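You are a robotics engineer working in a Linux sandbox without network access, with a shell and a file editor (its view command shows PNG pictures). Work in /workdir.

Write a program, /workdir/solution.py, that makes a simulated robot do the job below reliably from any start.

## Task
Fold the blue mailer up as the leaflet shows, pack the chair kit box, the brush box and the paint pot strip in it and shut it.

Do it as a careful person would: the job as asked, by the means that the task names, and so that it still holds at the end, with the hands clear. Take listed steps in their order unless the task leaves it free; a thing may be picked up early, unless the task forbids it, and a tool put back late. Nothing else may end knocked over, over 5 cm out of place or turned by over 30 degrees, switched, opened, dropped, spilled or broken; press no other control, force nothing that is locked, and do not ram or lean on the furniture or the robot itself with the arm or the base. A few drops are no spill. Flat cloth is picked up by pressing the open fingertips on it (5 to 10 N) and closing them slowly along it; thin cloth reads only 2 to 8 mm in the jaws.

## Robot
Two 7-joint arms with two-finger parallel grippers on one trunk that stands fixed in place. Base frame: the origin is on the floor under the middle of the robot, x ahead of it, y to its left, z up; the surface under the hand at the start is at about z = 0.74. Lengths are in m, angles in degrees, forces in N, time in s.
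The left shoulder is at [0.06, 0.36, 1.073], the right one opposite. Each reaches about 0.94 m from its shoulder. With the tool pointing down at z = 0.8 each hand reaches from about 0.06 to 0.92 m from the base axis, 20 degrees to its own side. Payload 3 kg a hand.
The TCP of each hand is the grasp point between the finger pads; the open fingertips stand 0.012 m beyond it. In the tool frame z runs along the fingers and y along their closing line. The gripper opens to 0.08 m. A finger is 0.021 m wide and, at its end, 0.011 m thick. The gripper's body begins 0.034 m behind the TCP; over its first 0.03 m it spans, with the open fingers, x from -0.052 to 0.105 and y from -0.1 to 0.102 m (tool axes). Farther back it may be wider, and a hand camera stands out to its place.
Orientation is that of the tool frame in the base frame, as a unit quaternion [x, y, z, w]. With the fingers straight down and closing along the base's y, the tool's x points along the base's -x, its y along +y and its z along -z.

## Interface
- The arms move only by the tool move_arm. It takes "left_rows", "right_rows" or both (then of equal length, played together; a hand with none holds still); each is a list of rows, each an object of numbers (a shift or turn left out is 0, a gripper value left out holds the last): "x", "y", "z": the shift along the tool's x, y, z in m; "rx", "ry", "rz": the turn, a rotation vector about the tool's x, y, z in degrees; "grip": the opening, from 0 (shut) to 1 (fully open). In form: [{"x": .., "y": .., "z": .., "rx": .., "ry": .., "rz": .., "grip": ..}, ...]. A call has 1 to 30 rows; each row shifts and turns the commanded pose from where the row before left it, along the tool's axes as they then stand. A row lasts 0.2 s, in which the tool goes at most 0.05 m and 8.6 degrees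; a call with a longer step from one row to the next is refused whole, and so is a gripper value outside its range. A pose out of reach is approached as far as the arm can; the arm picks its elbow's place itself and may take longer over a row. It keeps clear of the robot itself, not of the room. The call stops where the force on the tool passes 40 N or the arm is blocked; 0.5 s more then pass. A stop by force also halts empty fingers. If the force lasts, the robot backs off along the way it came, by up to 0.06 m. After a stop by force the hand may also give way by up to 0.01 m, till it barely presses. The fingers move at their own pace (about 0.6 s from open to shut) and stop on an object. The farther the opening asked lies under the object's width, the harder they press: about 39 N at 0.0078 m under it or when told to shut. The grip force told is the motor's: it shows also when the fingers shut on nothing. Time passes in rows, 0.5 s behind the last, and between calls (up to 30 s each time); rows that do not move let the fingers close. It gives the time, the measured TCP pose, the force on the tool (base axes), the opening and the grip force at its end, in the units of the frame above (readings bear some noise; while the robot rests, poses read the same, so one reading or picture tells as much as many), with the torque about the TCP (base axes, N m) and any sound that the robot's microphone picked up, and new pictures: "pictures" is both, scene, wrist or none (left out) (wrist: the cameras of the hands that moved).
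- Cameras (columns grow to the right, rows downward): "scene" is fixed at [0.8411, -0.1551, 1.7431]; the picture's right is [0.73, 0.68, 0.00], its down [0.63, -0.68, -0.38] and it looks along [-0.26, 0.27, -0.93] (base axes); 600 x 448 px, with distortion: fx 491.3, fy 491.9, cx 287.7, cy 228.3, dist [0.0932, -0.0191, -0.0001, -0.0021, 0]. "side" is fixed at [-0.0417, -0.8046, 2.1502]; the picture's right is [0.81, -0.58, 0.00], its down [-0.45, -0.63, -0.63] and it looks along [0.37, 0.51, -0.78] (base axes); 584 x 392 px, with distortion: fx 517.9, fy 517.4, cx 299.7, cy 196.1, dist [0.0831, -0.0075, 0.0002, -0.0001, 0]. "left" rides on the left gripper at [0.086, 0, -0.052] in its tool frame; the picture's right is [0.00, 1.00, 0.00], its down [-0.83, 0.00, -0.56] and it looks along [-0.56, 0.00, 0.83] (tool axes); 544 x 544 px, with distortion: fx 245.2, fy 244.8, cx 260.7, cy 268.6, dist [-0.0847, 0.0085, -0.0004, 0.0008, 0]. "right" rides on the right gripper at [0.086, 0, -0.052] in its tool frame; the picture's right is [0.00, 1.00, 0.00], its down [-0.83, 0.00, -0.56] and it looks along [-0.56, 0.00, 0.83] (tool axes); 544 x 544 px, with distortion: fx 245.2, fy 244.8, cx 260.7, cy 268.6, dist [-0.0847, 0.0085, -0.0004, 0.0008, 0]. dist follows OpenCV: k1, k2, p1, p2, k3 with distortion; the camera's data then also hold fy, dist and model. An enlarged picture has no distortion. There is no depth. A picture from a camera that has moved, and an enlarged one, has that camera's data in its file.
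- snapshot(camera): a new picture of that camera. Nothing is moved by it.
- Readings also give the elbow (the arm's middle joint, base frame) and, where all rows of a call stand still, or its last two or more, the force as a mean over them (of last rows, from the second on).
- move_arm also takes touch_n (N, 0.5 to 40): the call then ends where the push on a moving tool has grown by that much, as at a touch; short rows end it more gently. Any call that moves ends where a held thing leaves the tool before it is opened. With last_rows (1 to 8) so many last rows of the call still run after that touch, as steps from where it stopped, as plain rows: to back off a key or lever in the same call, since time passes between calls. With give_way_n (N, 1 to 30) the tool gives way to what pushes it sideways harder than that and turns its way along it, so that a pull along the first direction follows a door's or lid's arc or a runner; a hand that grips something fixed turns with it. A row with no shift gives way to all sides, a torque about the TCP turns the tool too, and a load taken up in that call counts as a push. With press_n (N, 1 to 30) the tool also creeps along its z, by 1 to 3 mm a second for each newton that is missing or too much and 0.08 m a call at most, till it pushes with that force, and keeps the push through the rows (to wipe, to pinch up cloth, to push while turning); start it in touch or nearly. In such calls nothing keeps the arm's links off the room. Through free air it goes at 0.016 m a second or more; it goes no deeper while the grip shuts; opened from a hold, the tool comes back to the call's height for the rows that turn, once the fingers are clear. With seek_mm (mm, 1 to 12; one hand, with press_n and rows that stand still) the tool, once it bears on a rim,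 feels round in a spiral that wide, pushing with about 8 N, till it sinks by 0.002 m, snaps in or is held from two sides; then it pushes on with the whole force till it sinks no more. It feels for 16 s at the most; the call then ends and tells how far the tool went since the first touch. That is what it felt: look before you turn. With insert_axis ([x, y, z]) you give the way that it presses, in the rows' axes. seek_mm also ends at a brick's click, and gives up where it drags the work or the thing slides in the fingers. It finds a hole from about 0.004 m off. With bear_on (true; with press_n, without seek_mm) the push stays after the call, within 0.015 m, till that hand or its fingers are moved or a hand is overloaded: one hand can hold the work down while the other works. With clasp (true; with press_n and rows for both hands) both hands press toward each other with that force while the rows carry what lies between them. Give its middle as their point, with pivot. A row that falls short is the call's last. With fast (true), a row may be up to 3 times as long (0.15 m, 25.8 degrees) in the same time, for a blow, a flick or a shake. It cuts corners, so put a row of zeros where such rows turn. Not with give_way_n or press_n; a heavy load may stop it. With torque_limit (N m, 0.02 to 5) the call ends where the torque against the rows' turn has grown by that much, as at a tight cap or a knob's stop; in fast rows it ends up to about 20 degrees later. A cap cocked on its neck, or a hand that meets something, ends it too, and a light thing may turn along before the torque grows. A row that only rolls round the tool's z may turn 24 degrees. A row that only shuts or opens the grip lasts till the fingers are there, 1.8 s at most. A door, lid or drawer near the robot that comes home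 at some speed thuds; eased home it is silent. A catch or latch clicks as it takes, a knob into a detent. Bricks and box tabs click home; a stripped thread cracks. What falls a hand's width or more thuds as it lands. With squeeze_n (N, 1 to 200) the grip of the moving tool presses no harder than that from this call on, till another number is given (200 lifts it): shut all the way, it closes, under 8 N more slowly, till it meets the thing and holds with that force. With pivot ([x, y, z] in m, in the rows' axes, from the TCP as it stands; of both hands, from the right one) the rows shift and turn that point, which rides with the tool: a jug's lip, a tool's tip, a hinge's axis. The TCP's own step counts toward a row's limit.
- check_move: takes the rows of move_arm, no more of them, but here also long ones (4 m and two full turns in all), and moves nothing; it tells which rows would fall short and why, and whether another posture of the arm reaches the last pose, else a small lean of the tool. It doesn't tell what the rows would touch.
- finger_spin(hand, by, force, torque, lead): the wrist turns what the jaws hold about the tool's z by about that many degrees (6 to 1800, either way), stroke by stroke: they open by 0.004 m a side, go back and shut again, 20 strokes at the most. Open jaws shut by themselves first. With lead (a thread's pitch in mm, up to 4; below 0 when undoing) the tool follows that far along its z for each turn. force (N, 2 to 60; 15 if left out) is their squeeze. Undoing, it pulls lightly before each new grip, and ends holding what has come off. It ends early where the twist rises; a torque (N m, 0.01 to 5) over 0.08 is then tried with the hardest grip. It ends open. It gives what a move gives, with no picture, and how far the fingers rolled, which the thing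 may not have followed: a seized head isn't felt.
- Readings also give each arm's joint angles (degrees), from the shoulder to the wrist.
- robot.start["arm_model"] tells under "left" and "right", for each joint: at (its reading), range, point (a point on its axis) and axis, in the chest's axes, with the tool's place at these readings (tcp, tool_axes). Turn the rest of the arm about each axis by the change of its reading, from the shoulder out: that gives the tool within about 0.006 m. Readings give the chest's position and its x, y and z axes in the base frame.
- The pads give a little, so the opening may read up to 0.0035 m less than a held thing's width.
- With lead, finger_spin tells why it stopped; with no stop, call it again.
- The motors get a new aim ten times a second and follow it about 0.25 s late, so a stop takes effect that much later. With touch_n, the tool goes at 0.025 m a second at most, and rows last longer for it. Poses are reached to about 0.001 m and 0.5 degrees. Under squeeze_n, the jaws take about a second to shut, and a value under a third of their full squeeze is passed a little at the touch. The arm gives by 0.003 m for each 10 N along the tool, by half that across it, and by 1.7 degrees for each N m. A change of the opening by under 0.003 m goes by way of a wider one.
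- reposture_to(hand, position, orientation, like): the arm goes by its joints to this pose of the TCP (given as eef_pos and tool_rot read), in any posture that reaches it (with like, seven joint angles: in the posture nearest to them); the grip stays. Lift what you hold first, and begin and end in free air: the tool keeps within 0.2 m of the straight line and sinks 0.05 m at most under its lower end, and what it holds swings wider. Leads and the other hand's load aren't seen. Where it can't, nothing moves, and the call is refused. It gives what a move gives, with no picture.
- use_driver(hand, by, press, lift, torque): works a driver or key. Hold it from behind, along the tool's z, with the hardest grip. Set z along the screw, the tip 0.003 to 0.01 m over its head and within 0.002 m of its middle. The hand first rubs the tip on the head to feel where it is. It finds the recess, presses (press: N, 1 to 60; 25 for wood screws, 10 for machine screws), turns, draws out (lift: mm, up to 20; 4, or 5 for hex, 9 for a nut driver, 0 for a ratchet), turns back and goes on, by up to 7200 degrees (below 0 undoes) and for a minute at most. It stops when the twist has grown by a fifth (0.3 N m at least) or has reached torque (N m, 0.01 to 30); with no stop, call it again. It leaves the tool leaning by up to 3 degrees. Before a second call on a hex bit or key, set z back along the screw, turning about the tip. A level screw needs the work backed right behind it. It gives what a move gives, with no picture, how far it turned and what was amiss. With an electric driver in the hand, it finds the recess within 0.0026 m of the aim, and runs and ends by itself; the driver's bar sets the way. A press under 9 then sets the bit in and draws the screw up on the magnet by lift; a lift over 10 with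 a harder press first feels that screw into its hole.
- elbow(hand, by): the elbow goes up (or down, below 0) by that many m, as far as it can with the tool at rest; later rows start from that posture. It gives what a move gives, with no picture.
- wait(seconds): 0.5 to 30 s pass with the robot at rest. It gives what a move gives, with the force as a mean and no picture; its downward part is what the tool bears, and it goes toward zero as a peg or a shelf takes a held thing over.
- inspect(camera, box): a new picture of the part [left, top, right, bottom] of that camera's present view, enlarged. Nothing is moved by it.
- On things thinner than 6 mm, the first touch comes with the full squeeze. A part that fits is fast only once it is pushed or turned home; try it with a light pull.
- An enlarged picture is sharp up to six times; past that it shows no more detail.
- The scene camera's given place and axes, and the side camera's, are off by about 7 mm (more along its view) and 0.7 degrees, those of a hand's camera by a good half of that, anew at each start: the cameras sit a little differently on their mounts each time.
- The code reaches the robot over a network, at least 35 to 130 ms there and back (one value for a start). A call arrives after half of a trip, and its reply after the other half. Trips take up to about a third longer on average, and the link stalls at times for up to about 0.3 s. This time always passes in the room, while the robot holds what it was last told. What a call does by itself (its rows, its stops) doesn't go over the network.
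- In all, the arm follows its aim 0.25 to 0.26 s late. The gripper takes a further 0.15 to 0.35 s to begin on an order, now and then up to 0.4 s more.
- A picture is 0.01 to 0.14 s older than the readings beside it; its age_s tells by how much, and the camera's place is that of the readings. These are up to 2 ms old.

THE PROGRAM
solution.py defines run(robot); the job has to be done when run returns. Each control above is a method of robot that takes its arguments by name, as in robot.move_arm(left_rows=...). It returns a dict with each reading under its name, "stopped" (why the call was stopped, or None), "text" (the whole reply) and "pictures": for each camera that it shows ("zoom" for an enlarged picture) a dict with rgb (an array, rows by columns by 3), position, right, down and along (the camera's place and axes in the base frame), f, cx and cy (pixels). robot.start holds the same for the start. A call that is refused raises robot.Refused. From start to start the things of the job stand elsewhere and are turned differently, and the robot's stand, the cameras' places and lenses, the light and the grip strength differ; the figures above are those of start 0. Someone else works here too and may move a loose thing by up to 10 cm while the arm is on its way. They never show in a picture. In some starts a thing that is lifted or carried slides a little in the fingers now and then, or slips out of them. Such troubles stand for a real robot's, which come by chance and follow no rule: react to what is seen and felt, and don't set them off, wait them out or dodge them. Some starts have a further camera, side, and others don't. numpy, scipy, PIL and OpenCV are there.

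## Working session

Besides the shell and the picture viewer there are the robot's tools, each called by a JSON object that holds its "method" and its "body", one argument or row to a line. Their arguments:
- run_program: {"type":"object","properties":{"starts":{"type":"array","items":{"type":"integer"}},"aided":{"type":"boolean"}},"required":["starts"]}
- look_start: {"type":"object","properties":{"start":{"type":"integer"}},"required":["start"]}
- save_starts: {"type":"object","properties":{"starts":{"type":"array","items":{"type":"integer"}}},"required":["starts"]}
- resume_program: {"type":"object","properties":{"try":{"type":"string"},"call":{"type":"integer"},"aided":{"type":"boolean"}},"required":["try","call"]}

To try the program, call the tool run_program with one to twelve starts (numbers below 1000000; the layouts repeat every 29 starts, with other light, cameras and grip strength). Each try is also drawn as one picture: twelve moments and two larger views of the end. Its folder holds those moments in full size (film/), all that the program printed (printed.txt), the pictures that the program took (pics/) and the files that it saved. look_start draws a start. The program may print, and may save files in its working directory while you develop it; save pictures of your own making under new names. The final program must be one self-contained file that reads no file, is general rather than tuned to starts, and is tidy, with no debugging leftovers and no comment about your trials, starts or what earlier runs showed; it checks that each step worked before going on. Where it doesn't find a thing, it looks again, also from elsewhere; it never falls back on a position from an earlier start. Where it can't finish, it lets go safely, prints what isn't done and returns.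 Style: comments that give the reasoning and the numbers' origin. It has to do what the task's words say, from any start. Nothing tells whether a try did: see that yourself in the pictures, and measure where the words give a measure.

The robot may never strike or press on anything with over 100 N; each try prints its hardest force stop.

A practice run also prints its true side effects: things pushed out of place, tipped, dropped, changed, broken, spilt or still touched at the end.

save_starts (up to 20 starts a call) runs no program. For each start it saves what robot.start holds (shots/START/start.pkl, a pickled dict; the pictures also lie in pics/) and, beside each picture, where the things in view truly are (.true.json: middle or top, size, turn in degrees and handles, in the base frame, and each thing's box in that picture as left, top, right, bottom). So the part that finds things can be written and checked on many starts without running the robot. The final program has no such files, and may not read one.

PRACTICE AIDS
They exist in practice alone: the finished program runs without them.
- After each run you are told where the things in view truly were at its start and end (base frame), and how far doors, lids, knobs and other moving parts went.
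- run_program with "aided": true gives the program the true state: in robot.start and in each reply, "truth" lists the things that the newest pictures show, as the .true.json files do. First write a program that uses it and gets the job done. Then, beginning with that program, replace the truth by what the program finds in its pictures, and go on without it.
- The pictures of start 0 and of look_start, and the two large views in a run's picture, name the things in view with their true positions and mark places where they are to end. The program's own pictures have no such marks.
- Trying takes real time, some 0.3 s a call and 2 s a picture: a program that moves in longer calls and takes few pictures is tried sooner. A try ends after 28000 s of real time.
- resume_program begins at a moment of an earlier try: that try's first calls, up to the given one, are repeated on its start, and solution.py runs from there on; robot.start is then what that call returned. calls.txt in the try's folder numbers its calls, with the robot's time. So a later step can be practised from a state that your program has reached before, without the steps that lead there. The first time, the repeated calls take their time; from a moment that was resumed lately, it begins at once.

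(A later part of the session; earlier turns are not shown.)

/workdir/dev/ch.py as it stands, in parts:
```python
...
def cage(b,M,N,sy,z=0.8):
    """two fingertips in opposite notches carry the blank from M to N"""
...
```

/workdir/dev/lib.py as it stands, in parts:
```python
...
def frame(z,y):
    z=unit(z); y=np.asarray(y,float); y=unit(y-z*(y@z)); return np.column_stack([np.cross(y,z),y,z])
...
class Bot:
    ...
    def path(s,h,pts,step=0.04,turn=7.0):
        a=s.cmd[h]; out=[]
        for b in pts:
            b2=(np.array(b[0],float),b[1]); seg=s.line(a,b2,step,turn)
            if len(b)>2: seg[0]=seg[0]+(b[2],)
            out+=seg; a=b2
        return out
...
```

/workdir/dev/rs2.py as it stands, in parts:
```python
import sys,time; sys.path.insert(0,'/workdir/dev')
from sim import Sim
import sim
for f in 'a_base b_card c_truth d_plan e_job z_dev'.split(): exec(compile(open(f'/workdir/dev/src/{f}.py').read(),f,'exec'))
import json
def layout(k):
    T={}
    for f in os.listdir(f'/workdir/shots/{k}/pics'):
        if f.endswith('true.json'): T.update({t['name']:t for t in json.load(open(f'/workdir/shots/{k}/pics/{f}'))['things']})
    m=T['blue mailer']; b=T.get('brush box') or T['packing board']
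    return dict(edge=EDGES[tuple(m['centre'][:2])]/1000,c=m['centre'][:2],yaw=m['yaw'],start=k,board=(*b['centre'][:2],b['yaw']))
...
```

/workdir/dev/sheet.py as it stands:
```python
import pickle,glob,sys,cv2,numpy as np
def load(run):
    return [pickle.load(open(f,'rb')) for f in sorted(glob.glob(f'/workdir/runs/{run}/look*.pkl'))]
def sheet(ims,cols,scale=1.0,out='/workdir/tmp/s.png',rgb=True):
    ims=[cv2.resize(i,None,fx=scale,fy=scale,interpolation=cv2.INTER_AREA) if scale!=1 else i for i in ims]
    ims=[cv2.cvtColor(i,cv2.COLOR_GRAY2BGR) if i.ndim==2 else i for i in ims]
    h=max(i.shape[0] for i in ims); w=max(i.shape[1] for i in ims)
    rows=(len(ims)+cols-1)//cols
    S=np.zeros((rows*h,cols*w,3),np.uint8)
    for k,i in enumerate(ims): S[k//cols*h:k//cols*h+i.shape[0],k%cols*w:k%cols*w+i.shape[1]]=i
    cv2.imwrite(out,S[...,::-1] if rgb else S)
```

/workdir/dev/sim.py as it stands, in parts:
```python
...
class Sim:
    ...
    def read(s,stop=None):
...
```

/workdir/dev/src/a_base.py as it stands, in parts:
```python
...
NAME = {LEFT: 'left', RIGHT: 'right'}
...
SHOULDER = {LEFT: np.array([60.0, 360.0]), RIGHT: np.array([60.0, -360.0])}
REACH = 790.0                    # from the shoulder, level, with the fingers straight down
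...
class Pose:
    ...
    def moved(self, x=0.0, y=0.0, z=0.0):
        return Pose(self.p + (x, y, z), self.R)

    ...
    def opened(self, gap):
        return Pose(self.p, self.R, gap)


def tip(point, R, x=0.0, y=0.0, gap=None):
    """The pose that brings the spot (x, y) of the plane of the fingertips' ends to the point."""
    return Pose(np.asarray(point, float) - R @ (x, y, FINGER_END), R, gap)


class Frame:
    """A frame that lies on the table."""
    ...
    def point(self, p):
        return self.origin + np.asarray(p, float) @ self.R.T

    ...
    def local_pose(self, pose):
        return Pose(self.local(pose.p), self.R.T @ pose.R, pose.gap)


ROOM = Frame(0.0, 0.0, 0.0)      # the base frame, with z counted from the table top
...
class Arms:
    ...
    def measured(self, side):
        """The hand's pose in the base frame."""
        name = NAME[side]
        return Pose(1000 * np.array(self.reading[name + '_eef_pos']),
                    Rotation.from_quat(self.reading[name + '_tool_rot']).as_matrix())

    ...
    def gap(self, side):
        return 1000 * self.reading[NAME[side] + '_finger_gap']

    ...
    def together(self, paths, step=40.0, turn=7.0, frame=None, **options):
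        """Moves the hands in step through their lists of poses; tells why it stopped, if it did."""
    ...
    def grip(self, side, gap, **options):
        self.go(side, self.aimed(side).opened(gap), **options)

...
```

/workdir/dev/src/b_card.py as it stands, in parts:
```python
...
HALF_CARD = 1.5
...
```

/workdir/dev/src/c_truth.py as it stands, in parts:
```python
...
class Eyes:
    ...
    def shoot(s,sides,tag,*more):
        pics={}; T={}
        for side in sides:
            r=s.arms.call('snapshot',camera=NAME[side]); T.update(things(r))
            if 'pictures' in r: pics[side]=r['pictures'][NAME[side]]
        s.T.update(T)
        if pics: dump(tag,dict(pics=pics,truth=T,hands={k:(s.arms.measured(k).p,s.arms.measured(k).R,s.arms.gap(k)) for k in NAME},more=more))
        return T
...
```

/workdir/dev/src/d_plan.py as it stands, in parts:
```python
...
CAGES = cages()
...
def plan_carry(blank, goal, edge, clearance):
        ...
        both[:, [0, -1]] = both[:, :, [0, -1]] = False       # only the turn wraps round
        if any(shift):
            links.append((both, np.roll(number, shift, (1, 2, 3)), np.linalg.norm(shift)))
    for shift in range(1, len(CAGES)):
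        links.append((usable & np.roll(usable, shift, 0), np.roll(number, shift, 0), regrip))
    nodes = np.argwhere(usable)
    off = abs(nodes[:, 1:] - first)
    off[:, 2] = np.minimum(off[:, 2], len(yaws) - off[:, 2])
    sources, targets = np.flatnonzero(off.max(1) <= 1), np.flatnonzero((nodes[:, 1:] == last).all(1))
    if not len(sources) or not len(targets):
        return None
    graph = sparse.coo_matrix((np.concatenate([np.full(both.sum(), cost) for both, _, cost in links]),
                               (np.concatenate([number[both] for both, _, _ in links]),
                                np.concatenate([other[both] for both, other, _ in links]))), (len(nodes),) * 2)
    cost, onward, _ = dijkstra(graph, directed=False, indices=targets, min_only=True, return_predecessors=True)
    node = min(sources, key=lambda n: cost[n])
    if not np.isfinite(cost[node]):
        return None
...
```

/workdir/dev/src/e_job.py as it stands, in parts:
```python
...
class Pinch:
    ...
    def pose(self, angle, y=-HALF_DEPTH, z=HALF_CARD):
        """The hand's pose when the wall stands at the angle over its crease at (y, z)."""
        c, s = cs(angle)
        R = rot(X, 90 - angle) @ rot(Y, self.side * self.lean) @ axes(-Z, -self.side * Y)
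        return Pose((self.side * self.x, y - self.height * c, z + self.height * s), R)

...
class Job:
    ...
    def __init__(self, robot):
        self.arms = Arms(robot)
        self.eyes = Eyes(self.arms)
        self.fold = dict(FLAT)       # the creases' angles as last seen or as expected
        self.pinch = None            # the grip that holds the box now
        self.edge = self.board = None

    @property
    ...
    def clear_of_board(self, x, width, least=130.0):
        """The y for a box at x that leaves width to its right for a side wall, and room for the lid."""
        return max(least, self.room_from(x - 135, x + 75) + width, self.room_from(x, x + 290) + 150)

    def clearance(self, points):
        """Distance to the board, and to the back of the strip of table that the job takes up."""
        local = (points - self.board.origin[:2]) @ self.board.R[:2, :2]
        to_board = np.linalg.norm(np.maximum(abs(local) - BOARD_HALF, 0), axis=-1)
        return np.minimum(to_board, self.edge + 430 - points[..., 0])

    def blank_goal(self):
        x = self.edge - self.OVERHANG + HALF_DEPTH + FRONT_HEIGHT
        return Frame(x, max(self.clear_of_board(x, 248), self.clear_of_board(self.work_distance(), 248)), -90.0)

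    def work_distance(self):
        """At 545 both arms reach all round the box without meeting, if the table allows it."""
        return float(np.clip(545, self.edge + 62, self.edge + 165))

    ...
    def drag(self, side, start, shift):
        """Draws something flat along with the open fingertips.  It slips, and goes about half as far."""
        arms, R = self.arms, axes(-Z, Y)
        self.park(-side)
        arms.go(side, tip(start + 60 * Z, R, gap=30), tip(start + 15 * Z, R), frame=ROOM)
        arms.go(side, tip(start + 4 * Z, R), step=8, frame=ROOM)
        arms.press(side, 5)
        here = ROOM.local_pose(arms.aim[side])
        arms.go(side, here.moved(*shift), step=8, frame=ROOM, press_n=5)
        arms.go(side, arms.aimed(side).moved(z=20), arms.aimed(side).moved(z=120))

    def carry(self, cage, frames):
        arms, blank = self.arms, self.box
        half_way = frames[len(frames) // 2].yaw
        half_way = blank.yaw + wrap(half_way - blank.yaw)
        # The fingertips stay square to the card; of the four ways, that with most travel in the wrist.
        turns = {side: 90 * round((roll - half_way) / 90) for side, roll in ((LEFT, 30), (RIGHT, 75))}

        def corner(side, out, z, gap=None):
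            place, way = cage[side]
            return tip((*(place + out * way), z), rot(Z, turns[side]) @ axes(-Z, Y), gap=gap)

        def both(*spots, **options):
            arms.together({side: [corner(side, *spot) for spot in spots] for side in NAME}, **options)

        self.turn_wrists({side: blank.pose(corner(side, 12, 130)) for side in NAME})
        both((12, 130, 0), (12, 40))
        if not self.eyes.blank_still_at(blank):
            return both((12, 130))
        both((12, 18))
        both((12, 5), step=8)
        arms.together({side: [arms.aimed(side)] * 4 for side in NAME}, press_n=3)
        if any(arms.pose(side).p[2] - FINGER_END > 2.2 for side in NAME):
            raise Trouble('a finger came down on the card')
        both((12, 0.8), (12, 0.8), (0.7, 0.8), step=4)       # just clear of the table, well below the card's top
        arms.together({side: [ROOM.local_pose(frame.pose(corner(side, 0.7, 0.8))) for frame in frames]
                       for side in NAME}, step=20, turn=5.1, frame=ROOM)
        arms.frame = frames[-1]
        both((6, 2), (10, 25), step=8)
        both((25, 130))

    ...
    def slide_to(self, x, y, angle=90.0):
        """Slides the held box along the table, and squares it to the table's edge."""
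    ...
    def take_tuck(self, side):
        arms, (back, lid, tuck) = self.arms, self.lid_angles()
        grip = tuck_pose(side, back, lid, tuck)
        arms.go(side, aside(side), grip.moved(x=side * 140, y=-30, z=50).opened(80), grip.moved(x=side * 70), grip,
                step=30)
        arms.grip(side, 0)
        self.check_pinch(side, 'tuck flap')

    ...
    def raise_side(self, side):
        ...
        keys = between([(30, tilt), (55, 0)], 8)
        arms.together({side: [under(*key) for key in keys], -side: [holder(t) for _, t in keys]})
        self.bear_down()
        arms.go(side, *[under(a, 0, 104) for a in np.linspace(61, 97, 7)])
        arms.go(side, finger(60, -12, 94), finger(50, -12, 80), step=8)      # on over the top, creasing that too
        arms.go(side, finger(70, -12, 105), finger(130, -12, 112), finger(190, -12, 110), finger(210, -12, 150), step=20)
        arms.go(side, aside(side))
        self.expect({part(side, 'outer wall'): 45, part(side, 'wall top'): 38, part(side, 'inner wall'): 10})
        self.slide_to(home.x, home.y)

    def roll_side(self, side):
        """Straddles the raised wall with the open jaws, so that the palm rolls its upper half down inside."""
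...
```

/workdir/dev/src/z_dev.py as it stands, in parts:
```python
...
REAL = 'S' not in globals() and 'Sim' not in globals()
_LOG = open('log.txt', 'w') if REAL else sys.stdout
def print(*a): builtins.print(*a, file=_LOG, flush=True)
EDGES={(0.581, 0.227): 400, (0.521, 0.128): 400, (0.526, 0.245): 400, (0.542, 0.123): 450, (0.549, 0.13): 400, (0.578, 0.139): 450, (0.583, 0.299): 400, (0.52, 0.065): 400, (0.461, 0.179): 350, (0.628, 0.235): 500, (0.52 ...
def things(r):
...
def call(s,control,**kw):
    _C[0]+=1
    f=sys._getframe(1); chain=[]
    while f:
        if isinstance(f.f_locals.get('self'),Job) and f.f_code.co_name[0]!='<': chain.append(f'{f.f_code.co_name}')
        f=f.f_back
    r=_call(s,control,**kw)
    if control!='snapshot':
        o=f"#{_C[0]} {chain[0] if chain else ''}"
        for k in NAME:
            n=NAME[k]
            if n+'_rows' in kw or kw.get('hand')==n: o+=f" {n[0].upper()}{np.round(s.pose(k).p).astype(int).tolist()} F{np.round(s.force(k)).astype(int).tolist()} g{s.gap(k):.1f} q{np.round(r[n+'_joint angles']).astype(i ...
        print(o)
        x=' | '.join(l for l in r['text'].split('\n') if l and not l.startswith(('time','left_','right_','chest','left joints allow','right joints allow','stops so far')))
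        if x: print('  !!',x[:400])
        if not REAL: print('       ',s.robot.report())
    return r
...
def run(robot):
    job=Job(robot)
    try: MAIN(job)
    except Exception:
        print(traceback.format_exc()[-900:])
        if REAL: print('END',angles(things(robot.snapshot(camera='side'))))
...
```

View /workdir/runs/059_start25/film.png

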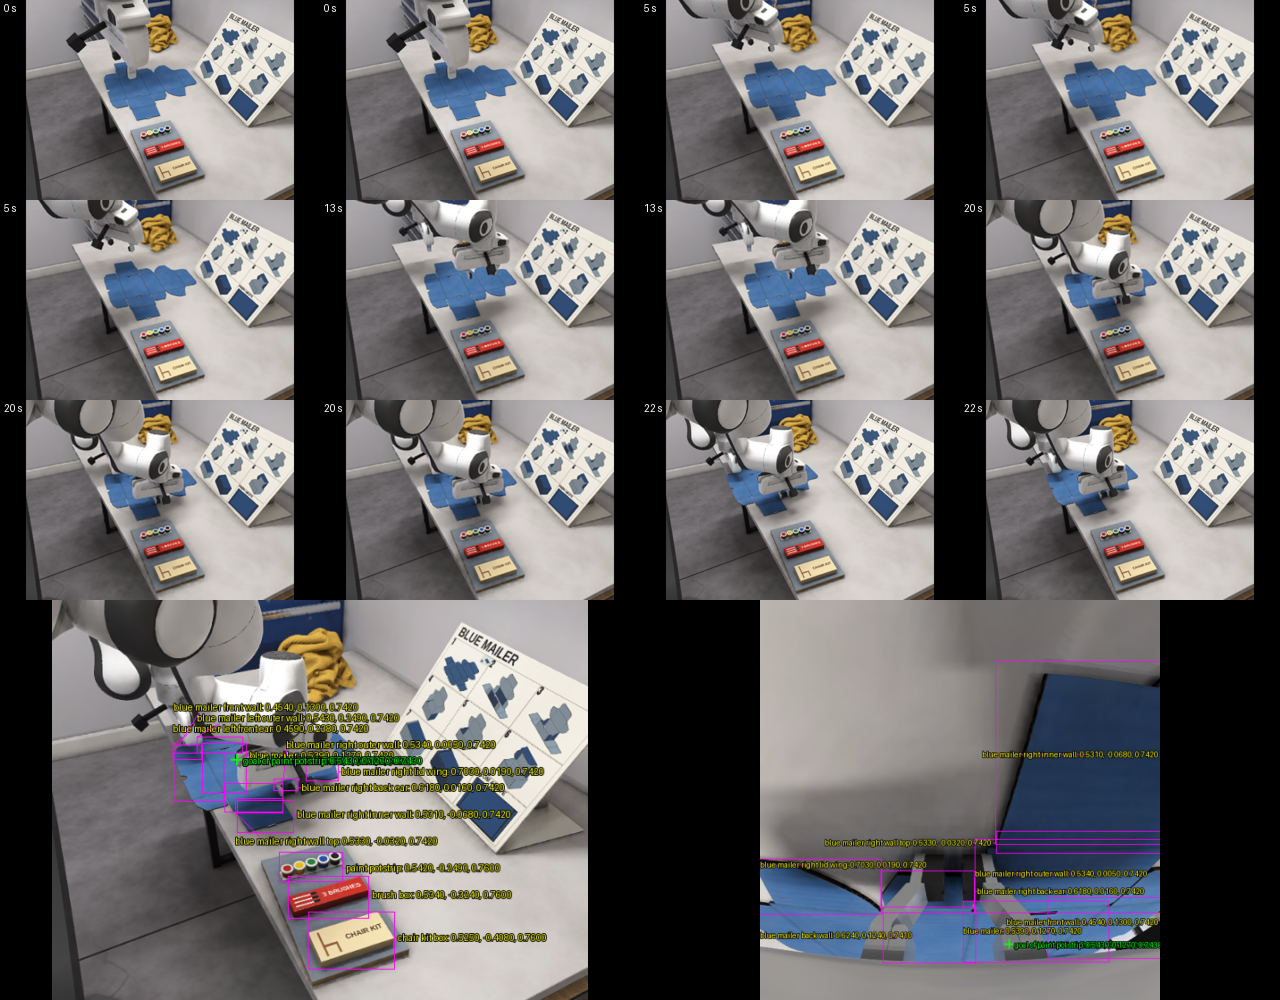

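```bash
cd /workdir; cat > dev/lay.py <<'E'
import json,os,glob
def truth(k):
    T={}
    for f in glob.glob(f'/workdir/shots/{k}/pics/*true.json'): T.update({t['name']:t for t in json.load(open(f))['things']})
    return T
E
python3 - <<'E'
import sys; sys.path.insert(0,'/workdir/dev')
from lay import *
for f in 'a_base b_card c_truth d_plan e_job z_dev'.split(): exec(compile(open(f'/workdir/dev/src/{f}.py').read().replace("open('log.txt', 'w')","sys.stdout"),f,'exec'))
for k in range(29):
    T=truth(k); m=T['blue mailer']; b=T.get('brush box') or T['packing board']
    j=Job.__new__(Job); j.edge=EDGES[tuple(m['centre'][:2])]; j.board=Frame(b['centre'][0]*1000,b['centre'][1]*1000,b['yaw'])
    g=j.blank_goal(); w=j.work_distance()
    o={n:[int(1000*v) for v in t['centre'][:2]] for n,t in T.items() if not n.startswith(('blue m','chair','brush','paint p','packing'))}
    print(k,j.edge,'y',int(g.y),'raise',int(j.clear_of_board(w,325)),'after',int(j.clear_of_board(w,130,0)),'w',w,'board',int(j.board.x),int(j.board.y),int(j.board.yaw),o)
E
```

```text
0 400 y 130 raise 130 after 86 w 545.0 board 716 -206 -43 {}
1 400 y 160 raise 237 after 42 w 545.0 board 531 -181 -99 {'mailer leaflet': [924, 86]}
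2 400 y 147 raise 224 after 49 w 545.0 board 657 -234 55 {}
3 450 y 130 raise 130 after 0 w 545.0 board 681 -275 94 {}
4 400 y 130 raise 130 after 81 w 545.0 board 706 -213 155 {}
5 450 y 130 raise 130 after 42 w 545.0 board 714 -239 -175 {}
6 400 y 299 raise 376 after 193 w 545.0 board 554 -32 86 {}
7 400 y 130 raise 130 after 0 w 545.0 board 664 -311 -150 {}
8 350 y 180 raise 257 after 82 w 515.0 board 514 -212 142 {}
9 500 y 229 raise 306 after 128 w 562.0 board 653 -123 -105 {}
10 400 y 238 raise 315 after 130 w 545.0 board 614 -126 -112 {}
11 500 y 222 raise 295 after 136 w 562.0 board 675 -149 -171 {}
12 500 y 130 raise 130 after 0 w 562.0 board 716 -295 -4 {}
13 400 y 130 raise 183 after 8 w 545.0 board 662 -269 178 {}
14 450 y 189 raise 256 after 189 w 545.0 board 688 -101 -16 {}
15 450 y 130 raise 130 after 0 w 545.0 board 699 -310 -133 {}
16 400 y 130 raise 130 after 0 w 545.0 board 628 -331 108 {}
17 350 y 243 raise 320 after 145 w 515.0 board 515 -132 120 {}
18 450 y 195 raise 272 after 104 w 545.0 board 679 -125 92 {}
19 400 y 130 raise 130 after 110 w 545.0 board 700 -174 -8 {}
20 450 y 130 raise 130 after 88 w 545.0 board 754 -141 -92 {}
21 350 y 148 raise 225 after 46 w 515.0 board 551 -233 173 {'mailer leaflet': [909, 53]}
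22 400 y 130 raise 200 after 13 w 545.0 board 608 -236 -109 {}
23 400 y 155 raise 232 after 97 w 545.0 board 682 -154 -77 {}
24 400 y 130 raise 141 after 0 w 545.0 board 611 -319 -9 {'mailer leaflet': [902, -143]}
25 450 y 130 raise 133 after 0 w 545.0 board 534 -324 -6 {}
26 450 y 130 raise 202 after 27 w 545.0 board 640 -265 44 {}
27 550 y 157 raise 207 after 59 w 612.0 board 774 -217 -119 {}
28 450 y 221 raise 298 after 123 w 545.0 board 651 -163 -128 {}
```

```bash
cd /workdir; grep -n "def drag_to" -A22 dev/lib.py | cut -c1-170; cat > dev/vis0.py <<'E'
import sys; sys.path.insert(0,'/workdir/dev')
from sheet import *
def ortho(p,x0=300,x1=1100,y0=-600,y1=800,res=3,z=740):
    xs=np.arange(x1,x0,-res); ys=np.arange(y1,y0,-res)
    P=np.stack([*np.meshgrid(xs,ys,indexing='ij'),np.full((len(xs),len(ys)),z)],-1)/1000-p['position']
    d=P@p['along']; u=P@p['right']/d; v=P@p['down']/d; r=u*u+v*v; k=p['dist']
    g=1+k[0]*r+k[1]*r*r
    U=p['cx']+p['f']*(u*g+2*k[2]*u*v+k[3]*(r+2*u*u)); V=p['cy']+p['fy']*(v*g+k[2]*(r+2*v*v)+2*k[3]*u*v)
    U[(d<0.02)|(r>3)]=-9
    return cv2.remap(np.array(p['rgb']),U.astype('f4'),V.astype('f4'),cv2.INTER_LINEAR)
E
python3 - <<'E'
import sys; sys.path.insert(0,'/workdir/dev')
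from vis0 import *
ims=[]
for k in [0, 1, 6, 8, 9, 11, 12, 14, 17, 20, 24, 27]:
    L=load(f'058_start{k}')[0]
    a=ortho(L['pics'][-1],x0=280,x1=1120,res=3.5); b=ortho(L['pics'][1],x0=280,x1=1120,res=3.5)
    a[:,int(770/3.5):]=b[:,int(770/3.5):]
    for x in range(300,1101,100): a[int((1120-x)/3.5),::4]=(255,0,0)
    for y in range(-500,800,100): a[::4,int((800-y)/3.5)]=(255,0,0) if y else (0,255,0)
    cv2.putText(a,str(k),(5,230),0,0.7,(0,255,0),2); ims.append(a)
sheet(ims,3)
E
```

```text
121:def drag_to(b,h,c,yaw,n=6,N=5,gain=1.9):
122-    for k in range(n):
123-        M=mailer(see(b,'drag'))
124-        d=np.array(c)-M.c[:2]; da=(yaw-M.yaw+180)%360-180
125-        if np.linalg.norm(d)<0.005 and abs(da)<4: return M
126-        R0=M.R@frame(-Z,-Y); R1=rot(Z,da*gain)@R0
127-        d=d*gain; d*=min(1,0.08/np.linalg.norm(d)); s=M.P(0,0,7)
128-        b.go(h,tip(s+0.04*Z,R0)+(1,)); b.go(h,tip(s,R0),step=0.02); still(b,h,6,press_n=N); b.sync(h); b.show(h,'down',M)
129-        p=b.cmd[h][0]; q=p+np.append(d,0)
130-        b.go(h,(q,R1),step=0.008,turn=3,press_n=N); b.sync(h); b.show(h,'dragged',M); q=b.cmd[h][0]; b.go(h,(q+0.03*Z,R1),(q+(0.03,-0.15,0.08),R1))
131-    return mailer(see(b))
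```

View /workdir/tmp/s.png

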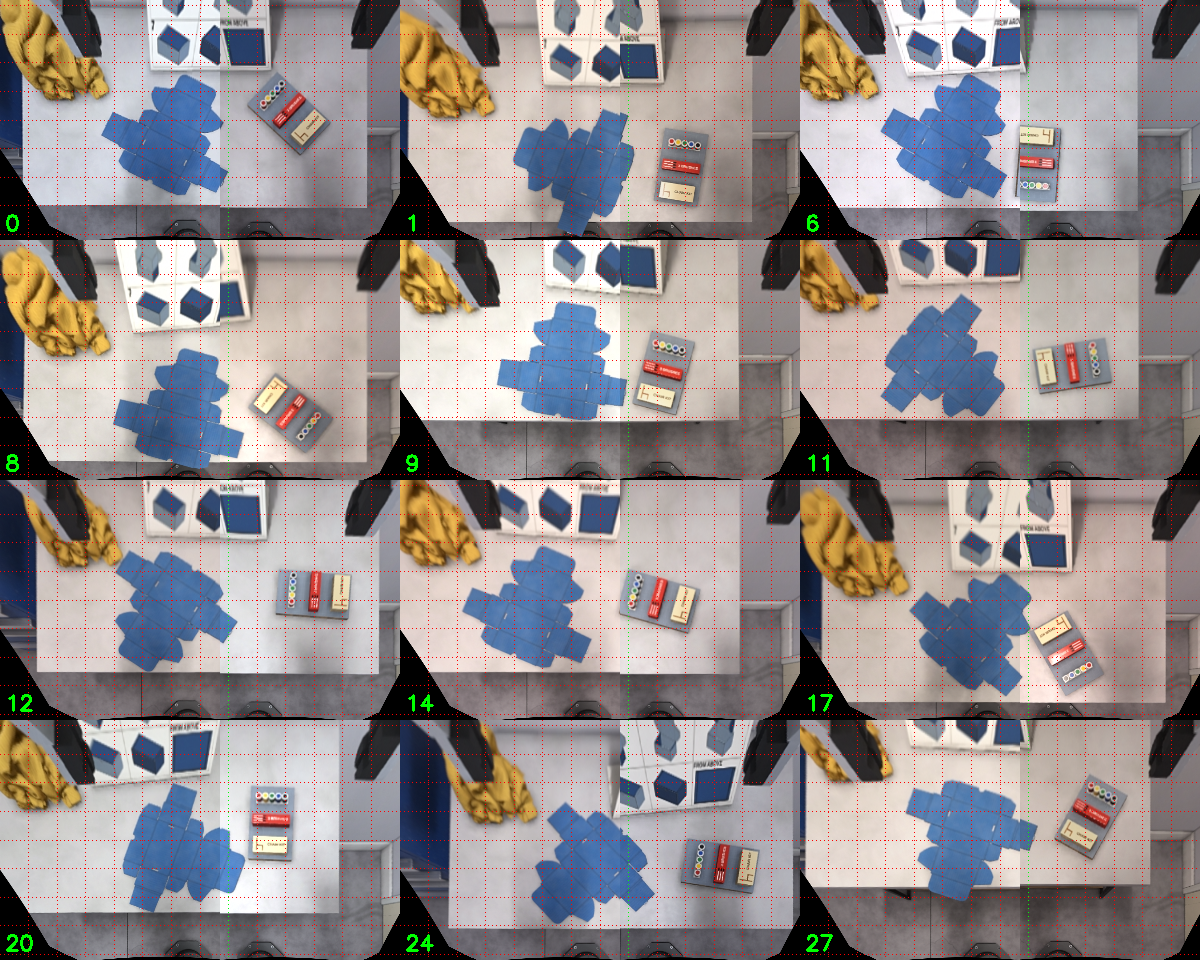

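```bash
cd /workdir; python3 - <<'E'
import re
def sub(f,a,b):
    s=open(f).read(); assert s.count(a)==1,(f,a,s.count(a)); open(f,'w').write(s.replace(a,b))
J='dev/src/e_job.py'
sub(J,"""        both((12, 0.8), (12, 0.8), (0.7, 0.8), step=4)       # just clear of the table, well below the card's top
        arms.together({side: [ROOM.local_pose(frame.pose(corner(side, 0.7, 0.8))) for frame in frames]
                       for side in NAME}, step=20, turn=5.1, frame=ROOM)
        arms.frame = frames[-1]
""","""        both((12, 4))
        both((12, HALF_CARD), (1, HALF_CARD), step=4)        # a fingertip that grazes the table sticks to it
        for first in range(0, len(frames), 4):       # short calls, so that errors in height do not add up
            stretch = frames[first:first + 4]
            arms.together({side: [ROOM.local_pose(frame.pose(corner(side, 1, HALF_CARD))) for frame in stretch]
                           for side in NAME}, step=9, turn=2.6, frame=ROOM)
            arms.frame = stretch[-1]
""")
sub(J,"tip(start + 60 * Z, R, gap=30)","tip(start + 60 * Z, R, gap=80)")
sub(J,"""        self.slide_to(home.x, home.y)

""","""        self.slide_to(home.x, self.clear_of_board(home.x, 135))

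""")
sub(J,"grip.moved(x=side * 140, y=-30, z=50).opened(80), grip.moved(x=side * 70), grip,","grip.moved(x=side * 110, y=-30, z=50).opened(80), grip.moved(x=side * 60), grip,")
sub(J,"self.edge + 430 - points","self.edge + 400 - points")
sub(J,"        self.edge = self.board = None\n","        self.edge = self.board = self.front_at_rest = None\n")
P='dev/src/d_plan.py'
sub(P,"""    sources, targets = np.flatnonzero(off.max(1) <= 1), np.flatnonzero((nodes[:, 1:] == last).all(1))
""","""    in_reach = np.array([all(np.linalg.norm(blank.point((*(place + 7 * way), 0))[:2] - SHOULDER[side]) < REACH
                             for side, (place, way) in cage.items()) for cage in CAGES])
    sources = np.flatnonzero((off.max(1) <= 1) & in_reach[nodes[:, 0]])
    targets = np.flatnonzero((nodes[:, 1:] == last).all(1))
""")
D='dev/src/z_dev.py'
sub(D,"{np.round(s.pose(k).p).astype(int).tolist()}","{np.round(s.pose(k).p,1).tolist()}")
sub(D,"(0.521, 0.128): 400","(0.521, 0.128): 350"); sub(D,"(0.711, 0.182): 500","(0.711, 0.182): 450")
sub(D,"print(traceback.format_exc()[-900:])","e=sys.exc_info(); print('FAIL',repr(e[1]),[(f.name,f.lineno) for f in traceback.extract_tb(e[2])][2:])")
sub('dev/src/c_truth.py',"hands={k:(s.arms.measured(k).p,s.arms.measured(k).R,s.arms.gap(k)) for k in NAME}","reading={k:v for k,v in s.arms.reading.items() if k.startswith(('left_','right_'))}")
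E
dev/build truth
```

```text
(no output)
```

{"method": "run_program", "body": {
  "starts": [25,6,27,8,20],
  "aided": true
}}

```text
start 25: the program ran to its end; ended at 247 s after 120 calls; force stops 1, the hardest at 40 N; side effects: mailer flap is still touched; mailer left dust is still touched; mailer right roll is still touched; mailer right inner is still touched; picture: runs/060_start25/film.png
truly, at the start (base frame, m): blue mailer middle [0.596, 0.073, 0.741], turned -99.0 degrees; chair kit box middle [0.525, -0.408, 0.76], turned -6.0 degrees; blue mailer inside top [0.6, 0.073, 0.743], turned -99.0 degrees; brush box middle [0.534, -0.324, 0.76], turned -6.0 degrees; paint pot strip middle [0.542, -0.249, 0.76], turned -6.0 degrees; blue mailer left back ear middle [0.694, 0.167, 0.741], turned to 0.0 degrees (shut 90.0, open 0.0); blue mailer left outer wall middle [0.614, 0.194, 0.741], turned to -0.0 degrees (shut 90.0, open 0.0); blue mailer back wall middle [0.68, 0.061, 0.741], turned to -0.0 degrees (shut 90.0, open 0.0); blue mailer left wall top middle [0.619, 0.231, 0.741], turned to -0.0 degrees (shut 90.0, open 0.0); blue mailer left front ear middle [0.529, 0.192, 0.741], turned to -0.0 degrees (shut 90.0, open 0.0); blue mailer left inner wall middle [0.625, 0.266, 0.741], turned to -0.0 degrees (shut 90.0, open 0.0); blue mailer left lid wing middle [0.777, 0.149, 0.741], turned to 0.0 degrees (shut 90.0, open 0.0); blue mailer front wall middle [0.512, 0.086, 0.741], turned to 0.0 degrees (shut 90.0, open 0.0); blue mailer lid middle [0.762, 0.048, 0.741], turned to -0.0 degrees (shut 90.0, open 0.0); blue mailer right back ear middle [0.662, -0.045, 0.741], turned to 0.0 degrees (shut 90.0, open 0.0); blue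 mailer right outer wall middle [0.578, -0.047, 0.741], turned to -0.0 degrees (shut 90.0, open 0.0)
truly, at the end (base frame, m): blue mailer middle [0.531, 0.149, 0.744], turned -92.0 degrees; chair kit box middle [0.525, -0.408, 0.76], turned -6.0 degrees; blue mailer inside top [0.535, 0.149, 0.745], turned -92.0 degrees; brush box middle [0.534, -0.324, 0.76], turned -6.0 degrees; paint pot strip middle [0.542, -0.249, 0.76], turned -6.0 degrees; blue mailer right inner wall middle [0.529, 0.06, 0.807], turned to -0.2 degrees (shut 90.0, open 0.0); blue mailer right wall top middle [0.528, 0.026, 0.797], turned to 108.9 degrees (shut 90.0, open 0.0); blue mailer right outer wall middle [0.528, 0.041, 0.769], turned to 56.2 degrees (shut 90.0, open 0.0); blue mailer right front ear middle [0.495, 0.068, 0.776], turned to 100.3 degrees (shut 90.0, open 0.0); blue mailer right back ear middle [0.557, 0.061, 0.773], turned to 86.9 degrees (shut 90.0, open 0.0); blue mailer tuck flap middle [0.616, 0.142, 0.911], turned to 87.4 degrees (shut 90.0, open 0.0); blue mailer left lid wing middle [0.615, 0.245, 0.854], turned to -3.4 degrees (shut 90.0, open 0.0); blue mailer right lid wing middle [0.608, 0.042, 0.848], turned to -1.4 degrees (shut 90.0, open 0.0); blue mailer lid middle [0.611, 0.144, 0.852], turned to -35.3 degrees (shut 90.0, open 0.0); blue mailer back wall middle [0.583, 0.147, 0.778], turned to 90.2 degrees (shut 90.0, open 0.0); blue mailer front wall middle [0.476, 0.15, 0.777], turned to 82.6 degrees (shut 90.0, open 0.0)
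truly, parts that move: blue mailer left back ear turns from 90 (shut) to 0 (open) degrees: 0 at the start, -1.3 to 0.1 on the way, -1.2 at the end; blue mailer left outer wall turns from 90 (shut) to 0 (open) degrees: -0 at the start, -0.1 to 0.4 on the way, 0.1 at the end; blue mailer back wall turns from 90 (shut) to 0 (open) degrees: -0 at the start, -0 to 136.3 on the way, 90.2 at the end; blue mailer left wall top turns from 90 (shut) to 0 (open) degrees: -0 at the start, -0 to 1.3 on the way, 0.9 at the end; blue mailer left front ear turns from 90 (shut) to 0 (open) degrees: -0 at the start, -23.4 to 0.2 on the way, -7.1 at the end; blue mailer left inner wall turns from 90 (shut) to 0 (open) degrees: -0 at the start, -0 to -0 on the way, -0 at the end; blue mailer left lid wing turns from 90 (shut) to 0 (open) degrees: 0 at the start, -5.1 to 0.5 on the way, -3.4 at the end; blue mailer front wall turns from 90 (shut) to 0 (open) degrees: 0 at the start, -16.6 to 147.9 on the way, 82.6 at the end

start 6: the program ran to its end; ended at 262 s after 129 calls; force stops 1, the hardest at 40 N; side effects: mailer flap is still touched; mailer right inner is still touched; brush box is still touched; picture: runs/060_start6/film.png
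truly, at the start (base frame, m): blue mailer middle [0.583, 0.299, 0.741], turned -120.0 degrees; chair kit box middle [0.639, -0.038, 0.76], turned 86.0 degrees; blue mailer inside top [0.587, 0.297, 0.743], turned -120.0 degrees; brush box middle [0.554, -0.032, 0.76], turned 86.0 degrees; paint pot strip middle [0.479, -0.026, 0.76], turned 86.0 degrees; blue mailer left front ear middle [0.566, 0.434, 0.741], turned to -0.0 degrees (shut 90.0, open 0.0); blue mailer front wall middle [0.51, 0.342, 0.741], turned to 0.0 degrees (shut 90.0, open 0.0); blue mailer left outer wall middle [0.645, 0.404, 0.741], turned to -0.0 degrees (shut 90.0, open 0.0); blue mailer left wall top middle [0.664, 0.436, 0.741], turned to -0.0 degrees (shut 90.0, open 0.0); packing board middle [0.554, -0.032, 0.746], turned 86.0 degrees; blue mailer left inner wall middle [0.682, 0.467, 0.741], turned to -0.0 degrees (shut 90.0, open 0.0); blue mailer right front ear middle [0.457, 0.248, 0.741], turned to -0.0 degrees (shut 90.0, open 0.0); blue mailer left back ear middle [0.71, 0.35, 0.741], turned to 0.0 degrees (shut 90.0, open 0.0); blue mailer back wall middle [0.657, 0.256, 0.741], turned to -0.0 degrees (shut 90.0, open 0.0); blue mailer right outer wall middle [0.522, 0.194, 0.741], turned to -0.0 degrees (shut 90.0, open 0.0); blue mailer right inner wall middle [0.485, 0.131, 0.741], turned to -0.0 degrees (shut 90.0, open 0.0)
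truly, at the end (base frame, m): blue mailer middle [0.539, 0.191, 0.741], turned -90.0 degrees; chair kit box middle [0.639, -0.038, 0.76], turned 86.0 degrees; blue mailer inside top [0.543, 0.191, 0.743], turned -90.0 degrees; brush box middle [0.554, -0.032, 0.76], turned 86.0 degrees; paint pot strip middle [0.479, -0.026, 0.76], turned 86.0 degrees; blue mailer right inner wall middle [0.538, 0.075, 0.808], turned to 29.9 degrees (shut 90.0, open 0.0); blue mailer right wall top middle [0.538, 0.049, 0.784], turned to 74.2 degrees (shut 90.0, open 0.0); blue mailer right outer wall middle [0.538, 0.075, 0.761], turned to 35.5 degrees (shut 90.0, open 0.0); blue mailer tuck flap middle [0.614, 0.19, 0.914], turned to 81.6 degrees (shut 90.0, open 0.0); blue mailer right front ear middle [0.505, 0.103, 0.776], turned to 84.0 degrees (shut 90.0, open 0.0); blue mailer right back ear middle [0.567, 0.104, 0.773], turned to 86.2 degrees (shut 90.0, open 0.0); blue mailer left lid wing middle [0.613, 0.292, 0.852], turned to 0.9 degrees (shut 90.0, open 0.0); blue mailer right lid wing middle [0.613, 0.089, 0.851], turned to -1.4 degrees (shut 90.0, open 0.0); blue mailer lid middle [0.613, 0.19, 0.852], turned to -31.0 degrees (shut 90.0, open 0.0); packing board middle [0.554, -0.032, 0.746], turned 86.0 degrees; blue mailer back wall middle [0.589, 0.191, 0.775], turned to 91.3 degrees (shut 90.0, open 0.0)
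truly, parts that move: blue mailer left front ear turns from 90 (shut) to 0 (open) degrees: -0 at the start, -23.9 to 0.7 on the way, -7.9 at the end; blue mailer front wall turns from 90 (shut) to 0 (open) degrees: 0 at the start, -15.9 to 148 on the way, 82.3 at the end; blue mailer left outer wall turns from 90 (shut) to 0 (open) degrees: -0 at the start, -0.1 to 0.6 on the way, 0.2 at the end; blue mailer left wall top turns from 90 (shut) to 0 (open) degrees: -0 at the start, -0 to 1.3 on the way, 1.1 at the end; blue mailer left inner wall turns from 90 (shut) to 0 (open) degrees: -0 at the start, -0 to -0 on the way, -0 at the end; blue mailer right front ear turns from 90 (shut) to 0 (open) degrees: -0 at the start, -23.9 to 89.4 on the way, 84 at the end; blue mailer left back ear turns from 90 (shut) to 0 (open) degrees: 0 at the start, -1.4 to 0.2 on the way, -1.2 at the end; blue mailer back wall turns from 90 (shut) to 0 (open) degrees: -0 at the start, -0 to 136.4 on the way, 91.3 at the end

start 27: the program ran to its end; ended at 19 s after 15 calls; force stops 1, the hardest at 40 N; side effects: mailer is still touched; picture: runs/060_start27/film.png
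truly, at the start (base frame, m): blue mailer middle [0.776, 0.199, 0.741], turned 72.0 degrees; chair kit box middle [0.7, -0.176, 0.76], turned -119.0 degrees; blue mailer inside top [0.772, 0.2, 0.743], turned 72.0 degrees; brush box middle [0.774, -0.217, 0.76], turned -119.0 degrees; paint pot strip middle [0.84, -0.253, 0.76], turned -119.0 degrees; blue mailer tuck flap middle [0.54, 0.277, 0.741], turned to -0.0 degrees (shut 90.0, open 0.0); blue mailer left lid wing middle [0.584, 0.155, 0.741], turned to 0.0 degrees (shut 90.0, open 0.0); blue mailer lid middle [0.616, 0.252, 0.741], turned to -0.0 degrees (shut 90.0, open 0.0); blue mailer right lid wing middle [0.648, 0.348, 0.741], turned to 0.0 degrees (shut 90.0, open 0.0); blue mailer left back ear middle [0.663, 0.123, 0.741], turned to 0.0 degrees (shut 90.0, open 0.0); blue mailer back wall middle [0.695, 0.225, 0.741], turned to -0.0 degrees (shut 90.0, open 0.0); packing board middle [0.774, -0.217, 0.746], turned -119.0 degrees; blue mailer left inner wall middle [0.715, 0.014, 0.741], turned to -0.0 degrees (shut 90.0, open 0.0); blue mailer right back ear middle [0.73, 0.327, 0.741], turned to 0.0 degrees (shut 90.0, open 0.0); blue mailer left outer wall middle [0.737, 0.083, 0.741], turned to -0.0 degrees (shut 90.0, open 0.0); blue mailer left wall top middle [0.726, 0.048, 0.741], turned to -0.0 degrees (shut 90.0, open 0.0)
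truly, at the end (base frame, m): blue mailer middle [0.773, 0.189, 0.741], turned 72.0 degrees; chair kit box middle [0.7, -0.176, 0.76], turned -119.0 degrees; blue mailer inside top [0.769, 0.19, 0.743], turned 72.0 degrees; brush box middle [0.774, -0.217, 0.76], turned -119.0 degrees; paint pot strip middle [0.84, -0.253, 0.76], turned -119.0 degrees; blue mailer back wall middle [0.692, 0.216, 0.741], turned to -0.0 degrees (shut 90.0, open 0.0); blue mailer left back ear middle [0.66, 0.113, 0.742], turned to 0.1 degrees (shut 90.0, open 0.0); blue mailer left outer wall middle [0.734, 0.073, 0.742], turned to 0.0 degrees (shut 90.0, open 0.0); blue mailer lid middle [0.613, 0.242, 0.742], turned to 0.0 degrees (shut 90.0, open 0.0); blue mailer left wall top middle [0.723, 0.038, 0.742], turned to 0.0 degrees (shut 90.0, open 0.0); blue mailer left lid wing middle [0.581, 0.145, 0.742], turned to 0.0 degrees (shut 90.0, open 0.0); blue mailer front wall middle [0.853, 0.163, 0.742], turned to 0.0 degrees (shut 90.0, open 0.0); blue mailer right back ear middle [0.727, 0.318, 0.742], turned to 0.1 degrees (shut 90.0, open 0.0); blue mailer left front ear middle [0.818, 0.061, 0.742], turned to 0.0 degrees (shut 90.0, open 0.0); blue mailer right outer wall middle [0.811, 0.305, 0.742], turned to 0.1 degrees (shut 90.0, open 0.0); blue mailer left inner wall middle [0.712, 0.004, 0.742], turned to -0.0 degrees (shut 90.0, open 0.0)
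truly, parts that move: blue mailer tuck flap turns from 90 (shut) to 0 (open) degrees: -0 at the start, -0 to -0 on the way, -0 at the end; blue mailer left lid wing turns from 90 (shut) to 0 (open) degrees: 0 at the start, 0 to 0 on the way, 0 at the end; blue mailer lid turns from 90 (shut) to 0 (open) degrees: -0 at the start, -0 to 0.1 on the way, 0 at the end; blue mailer right lid wing turns from 90 (shut) to 0 (open) degrees: 0 at the start, 0 to 0 on the way, 0 at the end; blue mailer left back ear turns from 90 (shut) to 0 (open) degrees: 0 at the start, 0 to 0.1 on the way, 0.1 at the end; blue mailer back wall turns from 90 (shut) to 0 (open) degrees: -0 at the start, -0 to -0 on the way, -0 at the end; blue mailer left inner wall turns from 90 (shut) to 0 (open) degrees: -0 at the start, -0 to -0 on the way, -0 at the end; blue mailer right back ear turns from 90 (shut) to 0 (open) degrees: 0 at the start, 0 to 0.1 on the way, 0.1 at the end

start 8: the program ran to its end; ended at 62 s after 44 calls; force stops 0; side effects: mailer front is still touched; mailer lid is still touched; picture: runs/060_start8/film.png
truly, at the start (base frame, m): blue mailer middle [0.461, 0.179, 0.741], turned -105.0 degrees; chair kit box middle [0.566, -0.146, 0.76], turned 142.0 degrees; blue mailer inside top [0.465, 0.178, 0.743], turned -105.0 degrees; brush box middle [0.514, -0.212, 0.76], turned 142.0 degrees; paint pot strip middle [0.467, -0.271, 0.76], turned 142.0 degrees; packing board middle [0.514, -0.212, 0.746], turned 142.0 degrees; blue mailer back wall middle [0.544, 0.157, 0.741], turned to -0.0 degrees (shut 90.0, open 0.0); blue mailer lid middle [0.624, 0.135, 0.741], turned to -0.0 degrees (shut 90.0, open 0.0); blue mailer left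 back ear middle [0.57, 0.261, 0.741], turned to 0.0 degrees (shut 90.0, open 0.0); blue mailer left lid wing middle [0.65, 0.233, 0.741], turned to 0.0 degrees (shut 90.0, open 0.0); blue mailer right back ear middle [0.514, 0.053, 0.741], turned to 0.0 degrees (shut 90.0, open 0.0); blue mailer left outer wall middle [0.493, 0.297, 0.741], turned to -0.0 degrees (shut 90.0, open 0.0); blue mailer right lid wing middle [0.597, 0.037, 0.741], turned to 0.0 degrees (shut 90.0, open 0.0); blue mailer tuck flap middle [0.701, 0.115, 0.741], turned to -0.0 degrees (shut 90.0, open 0.0); blue mailer left wall top middle [0.502, 0.332, 0.741], turned to -0.0 degrees (shut 90.0, open 0.0); blue mailer right outer wall middle [0.43, 0.061, 0.741], turned to -0.0 degrees (shut 90.0, open 0.0)
truly, at the end (base frame, m): blue mailer middle [0.449, 0.179, 0.782], turned -91.0 degrees; chair kit box middle [0.566, -0.146, 0.76], turned 142.0 degrees; blue mailer inside top [0.453, 0.179, 0.781], turned -91.0 degrees; brush box middle [0.514, -0.212, 0.76], turned 142.0 degrees; paint pot strip middle [0.467, -0.271, 0.76], turned 142.0 degrees; blue mailer left lid wing middle [0.611, 0.277, 0.742], turned to 0.5 degrees (shut 90.0, open 0.0); blue mailer right front ear middle [0.387, 0.073, 0.836], turned to 0.0 degrees (shut 90.0, open 0.0); blue mailer front wall middle [0.389, 0.181, 0.837], turned to 32.5 degrees (shut 90.0, open 0.0); blue mailer lid middle [0.609, 0.176, 0.741], turned to 13.1 degrees (shut 90.0, open 0.0); blue mailer tuck flap middle [0.689, 0.174, 0.742], turned to 0.4 degrees (shut 90.0, open 0.0); blue mailer right outer wall middle [0.447, 0.057, 0.782], turned to 0.1 degrees (shut 90.0, open 0.0); blue mailer left back ear middle [0.527, 0.285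, 0.749], turned to 0.1 degrees (shut 90.0, open 0.0); blue mailer back wall middle [0.527, 0.178, 0.749], turned to 16.4 degrees (shut 90.0, open 0.0); blue mailer right wall top middle [0.446, 0.02, 0.782], turned to -0.0 degrees (shut 90.0, open 0.0); blue mailer right inner wall middle [0.445, -0.016, 0.783], turned to -0.0 degrees (shut 90.0, open 0.0); blue mailer left front ear middle [0.391, 0.288, 0.836], turned to 0.2 degrees (shut 90.0, open 0.0)
truly, parts that move: blue mailer back wall turns from 90 (shut) to 0 (open) degrees: -0 at the start, -0 to 16.4 on the way, 16.4 at the end; blue mailer lid turns from 90 (shut) to 0 (open) degrees: -0 at the start, -0.1 to 13.1 on the way, 13.1 at the end; blue mailer left back ear turns from 90 (shut) to 0 (open) degrees: 0 at the start, 0 to 0.1 on the way, 0.1 at the end; blue mailer left lid wing turns from 90 (shut) to 0 (open) degrees: 0 at the start, 0 to 0.5 on the way, 0.5 at the end; blue mailer right back ear turns from 90 (shut) to 0 (open) degrees: 0 at the start, 0 to 0.2 on the way, 0.2 at the end; blue mailer left outer wall turns from 90 (shut) to 0 (open) degrees: -0 at the start, -0 to 0.2 on the way, 0.2 at the end; blue mailer right lid wing turns from 90 (shut) to 0 (open) degrees: 0 at the start, 0 to 0 on the way, 0 at the end; blue mailer tuck flap turns from 90 (shut) to 0 (open) degrees: -0 at the start, -0 to 0.4 on the way, 0.4 at the end

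start 20: the program ran to its end; ended at 208 s after 108 calls; force stops 1, the hardest at 40 N; side effects: mailer front is still touched; chair kit is still touched; picture: runs/060_start20/film.png
truly, at the start (base frame, m): blue mailer middle [0.672, 0.232, 0.741], turned 160.0 degrees; chair kit box middle [0.669, -0.138, 0.76], turned -92.0 degrees; blue mailer inside top [0.671, 0.228, 0.743], turned 160.0 degrees; brush box middle [0.754, -0.141, 0.76], turned -92.0 degrees; paint pot strip middle [0.829, -0.144, 0.76], turned -92.0 degrees; blue mailer right wall top middle [0.523, 0.286, 0.741], turned to -0.0 degrees (shut 90.0, open 0.0); blue mailer right outer wall middle [0.558, 0.274, 0.741], turned to -0.0 degrees (shut 90.0, open 0.0); blue mailer right inner wall middle [0.489, 0.299, 0.741], turned to -0.0 degrees (shut 90.0, open 0.0); blue mailer right front ear middle [0.6, 0.347, 0.741], turned to -0.0 degrees (shut 90.0, open 0.0); blue mailer right back ear middle [0.542, 0.19, 0.741], turned to 0.0 degrees (shut 90.0, open 0.0); blue mailer front wall middle [0.701, 0.311, 0.741], turned to 0.0 degrees (shut 90.0, open 0.0); blue mailer back wall middle [0.643, 0.152, 0.741], turned to -0.0 degrees (shut 90.0, open 0.0); blue mailer right lid wing middle [0.519, 0.109, 0.741], turned to 0.0 degrees (shut 90.0, open 0.0); packing board middle [0.754, -0.141, 0.746], turned -92.0 degrees; blue mailer lid middle [0.614, 0.074, 0.741], turned to -0.0 degrees (shut 90.0, open 0.0); blue mailer left front ear middle [0.802, 0.273, 0.741], turned to -0.0 degrees (shut 90.0, open 0.0)
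truly, at the end (base frame, m): blue mailer middle [0.548, 0.129, 0.742], turned -92.0 degrees; chair kit box middle [0.669, -0.139, 0.76], turned -92.0 degrees; blue mailer inside top [0.552, 0.129, 0.743], turned -92.0 degrees; brush box middle [0.754, -0.141, 0.76], turned -92.0 degrees; paint pot strip middle [0.829, -0.144, 0.76], turned -92.0 degrees; blue mailer left front ear middle [0.497, 0.239, 0.774], turned to -8.0 degrees (shut 90.0, open 0.0); blue mailer front wall middle [0.496, 0.131, 0.775], turned to 89.9 degrees (shut 90.0, open 0.0); blue mailer right back ear middle [0.613, 0.02, 0.768], turned to -0.6 degrees (shut 90.0, open 0.0); blue mailer right lid wing middle [0.68, 0.023, 0.809], turned to 0.1 degrees (shut 90.0, open 0.0); blue mailer left outer wall middle [0.552, 0.251, 0.742], turned to 0.2 degrees (shut 90.0, open 0.0); blue mailer right inner wall middle [0.541, -0.065, 0.742], turned to 0.0 degrees (shut 90.0, open 0.0); blue mailer right wall top middle [0.542, -0.029, 0.742], turned to 0.1 degrees (shut 90.0, open 0.0); blue mailer left wall top middle [0.553, 0.288, 0.742], turned to 1.2 degrees (shut 90.0, open 0.0); blue mailer left back ear middle [0.62, 0.235, 0.768], turned to -0.6 degrees (shut 90.0, open 0.0); packing board middle [0.754, -0.141, 0.746], turned -92.0 degrees; blue mailer back wall middle [0.617, 0.127, 0.77], turned to 57.6 degrees (shut 90.0, open 0.0)
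truly, parts that move: blue mailer right wall top turns from 90 (shut) to 0 (open) degrees: -0 at the start, -0 to 0.1 on the way, 0.1 at the end; blue mailer right outer wall turns from 90 (shut) to 0 (open) degrees: -0 at the start, -0.1 to 0.8 on the way, 0.1 at the end; blue mailer right inner wall turns from 90 (shut) to 0 (open) degrees: -0 at the start, -0 to -0 on the way, 0 at the end; blue mailer right front ear turns from 90 (shut) to 0 (open) degrees: -0 at the start, -22.8 to -0 on the way, -8 at the end; blue mailer right back ear turns from 90 (shut) to 0 (open) degrees: 0 at the start, -0.6 to 0.2 on the way, -0.6 at the end; blue mailer front wall turns from 90 (shut) to 0 (open) degrees: 0 at the start, -16.1 to 147.6 on the way, 89.9 at the end; blue mailer back wall turns from 90 (shut) to 0 (open) degrees: -0 at the start, -0 to 134.8 on the way, 57.6 at the end; blue mailer right lid wing turns from 90 (shut) to 0 (open) degrees: 0 at the start, 0 to 0.1 on the way, 0.1 at the end
```

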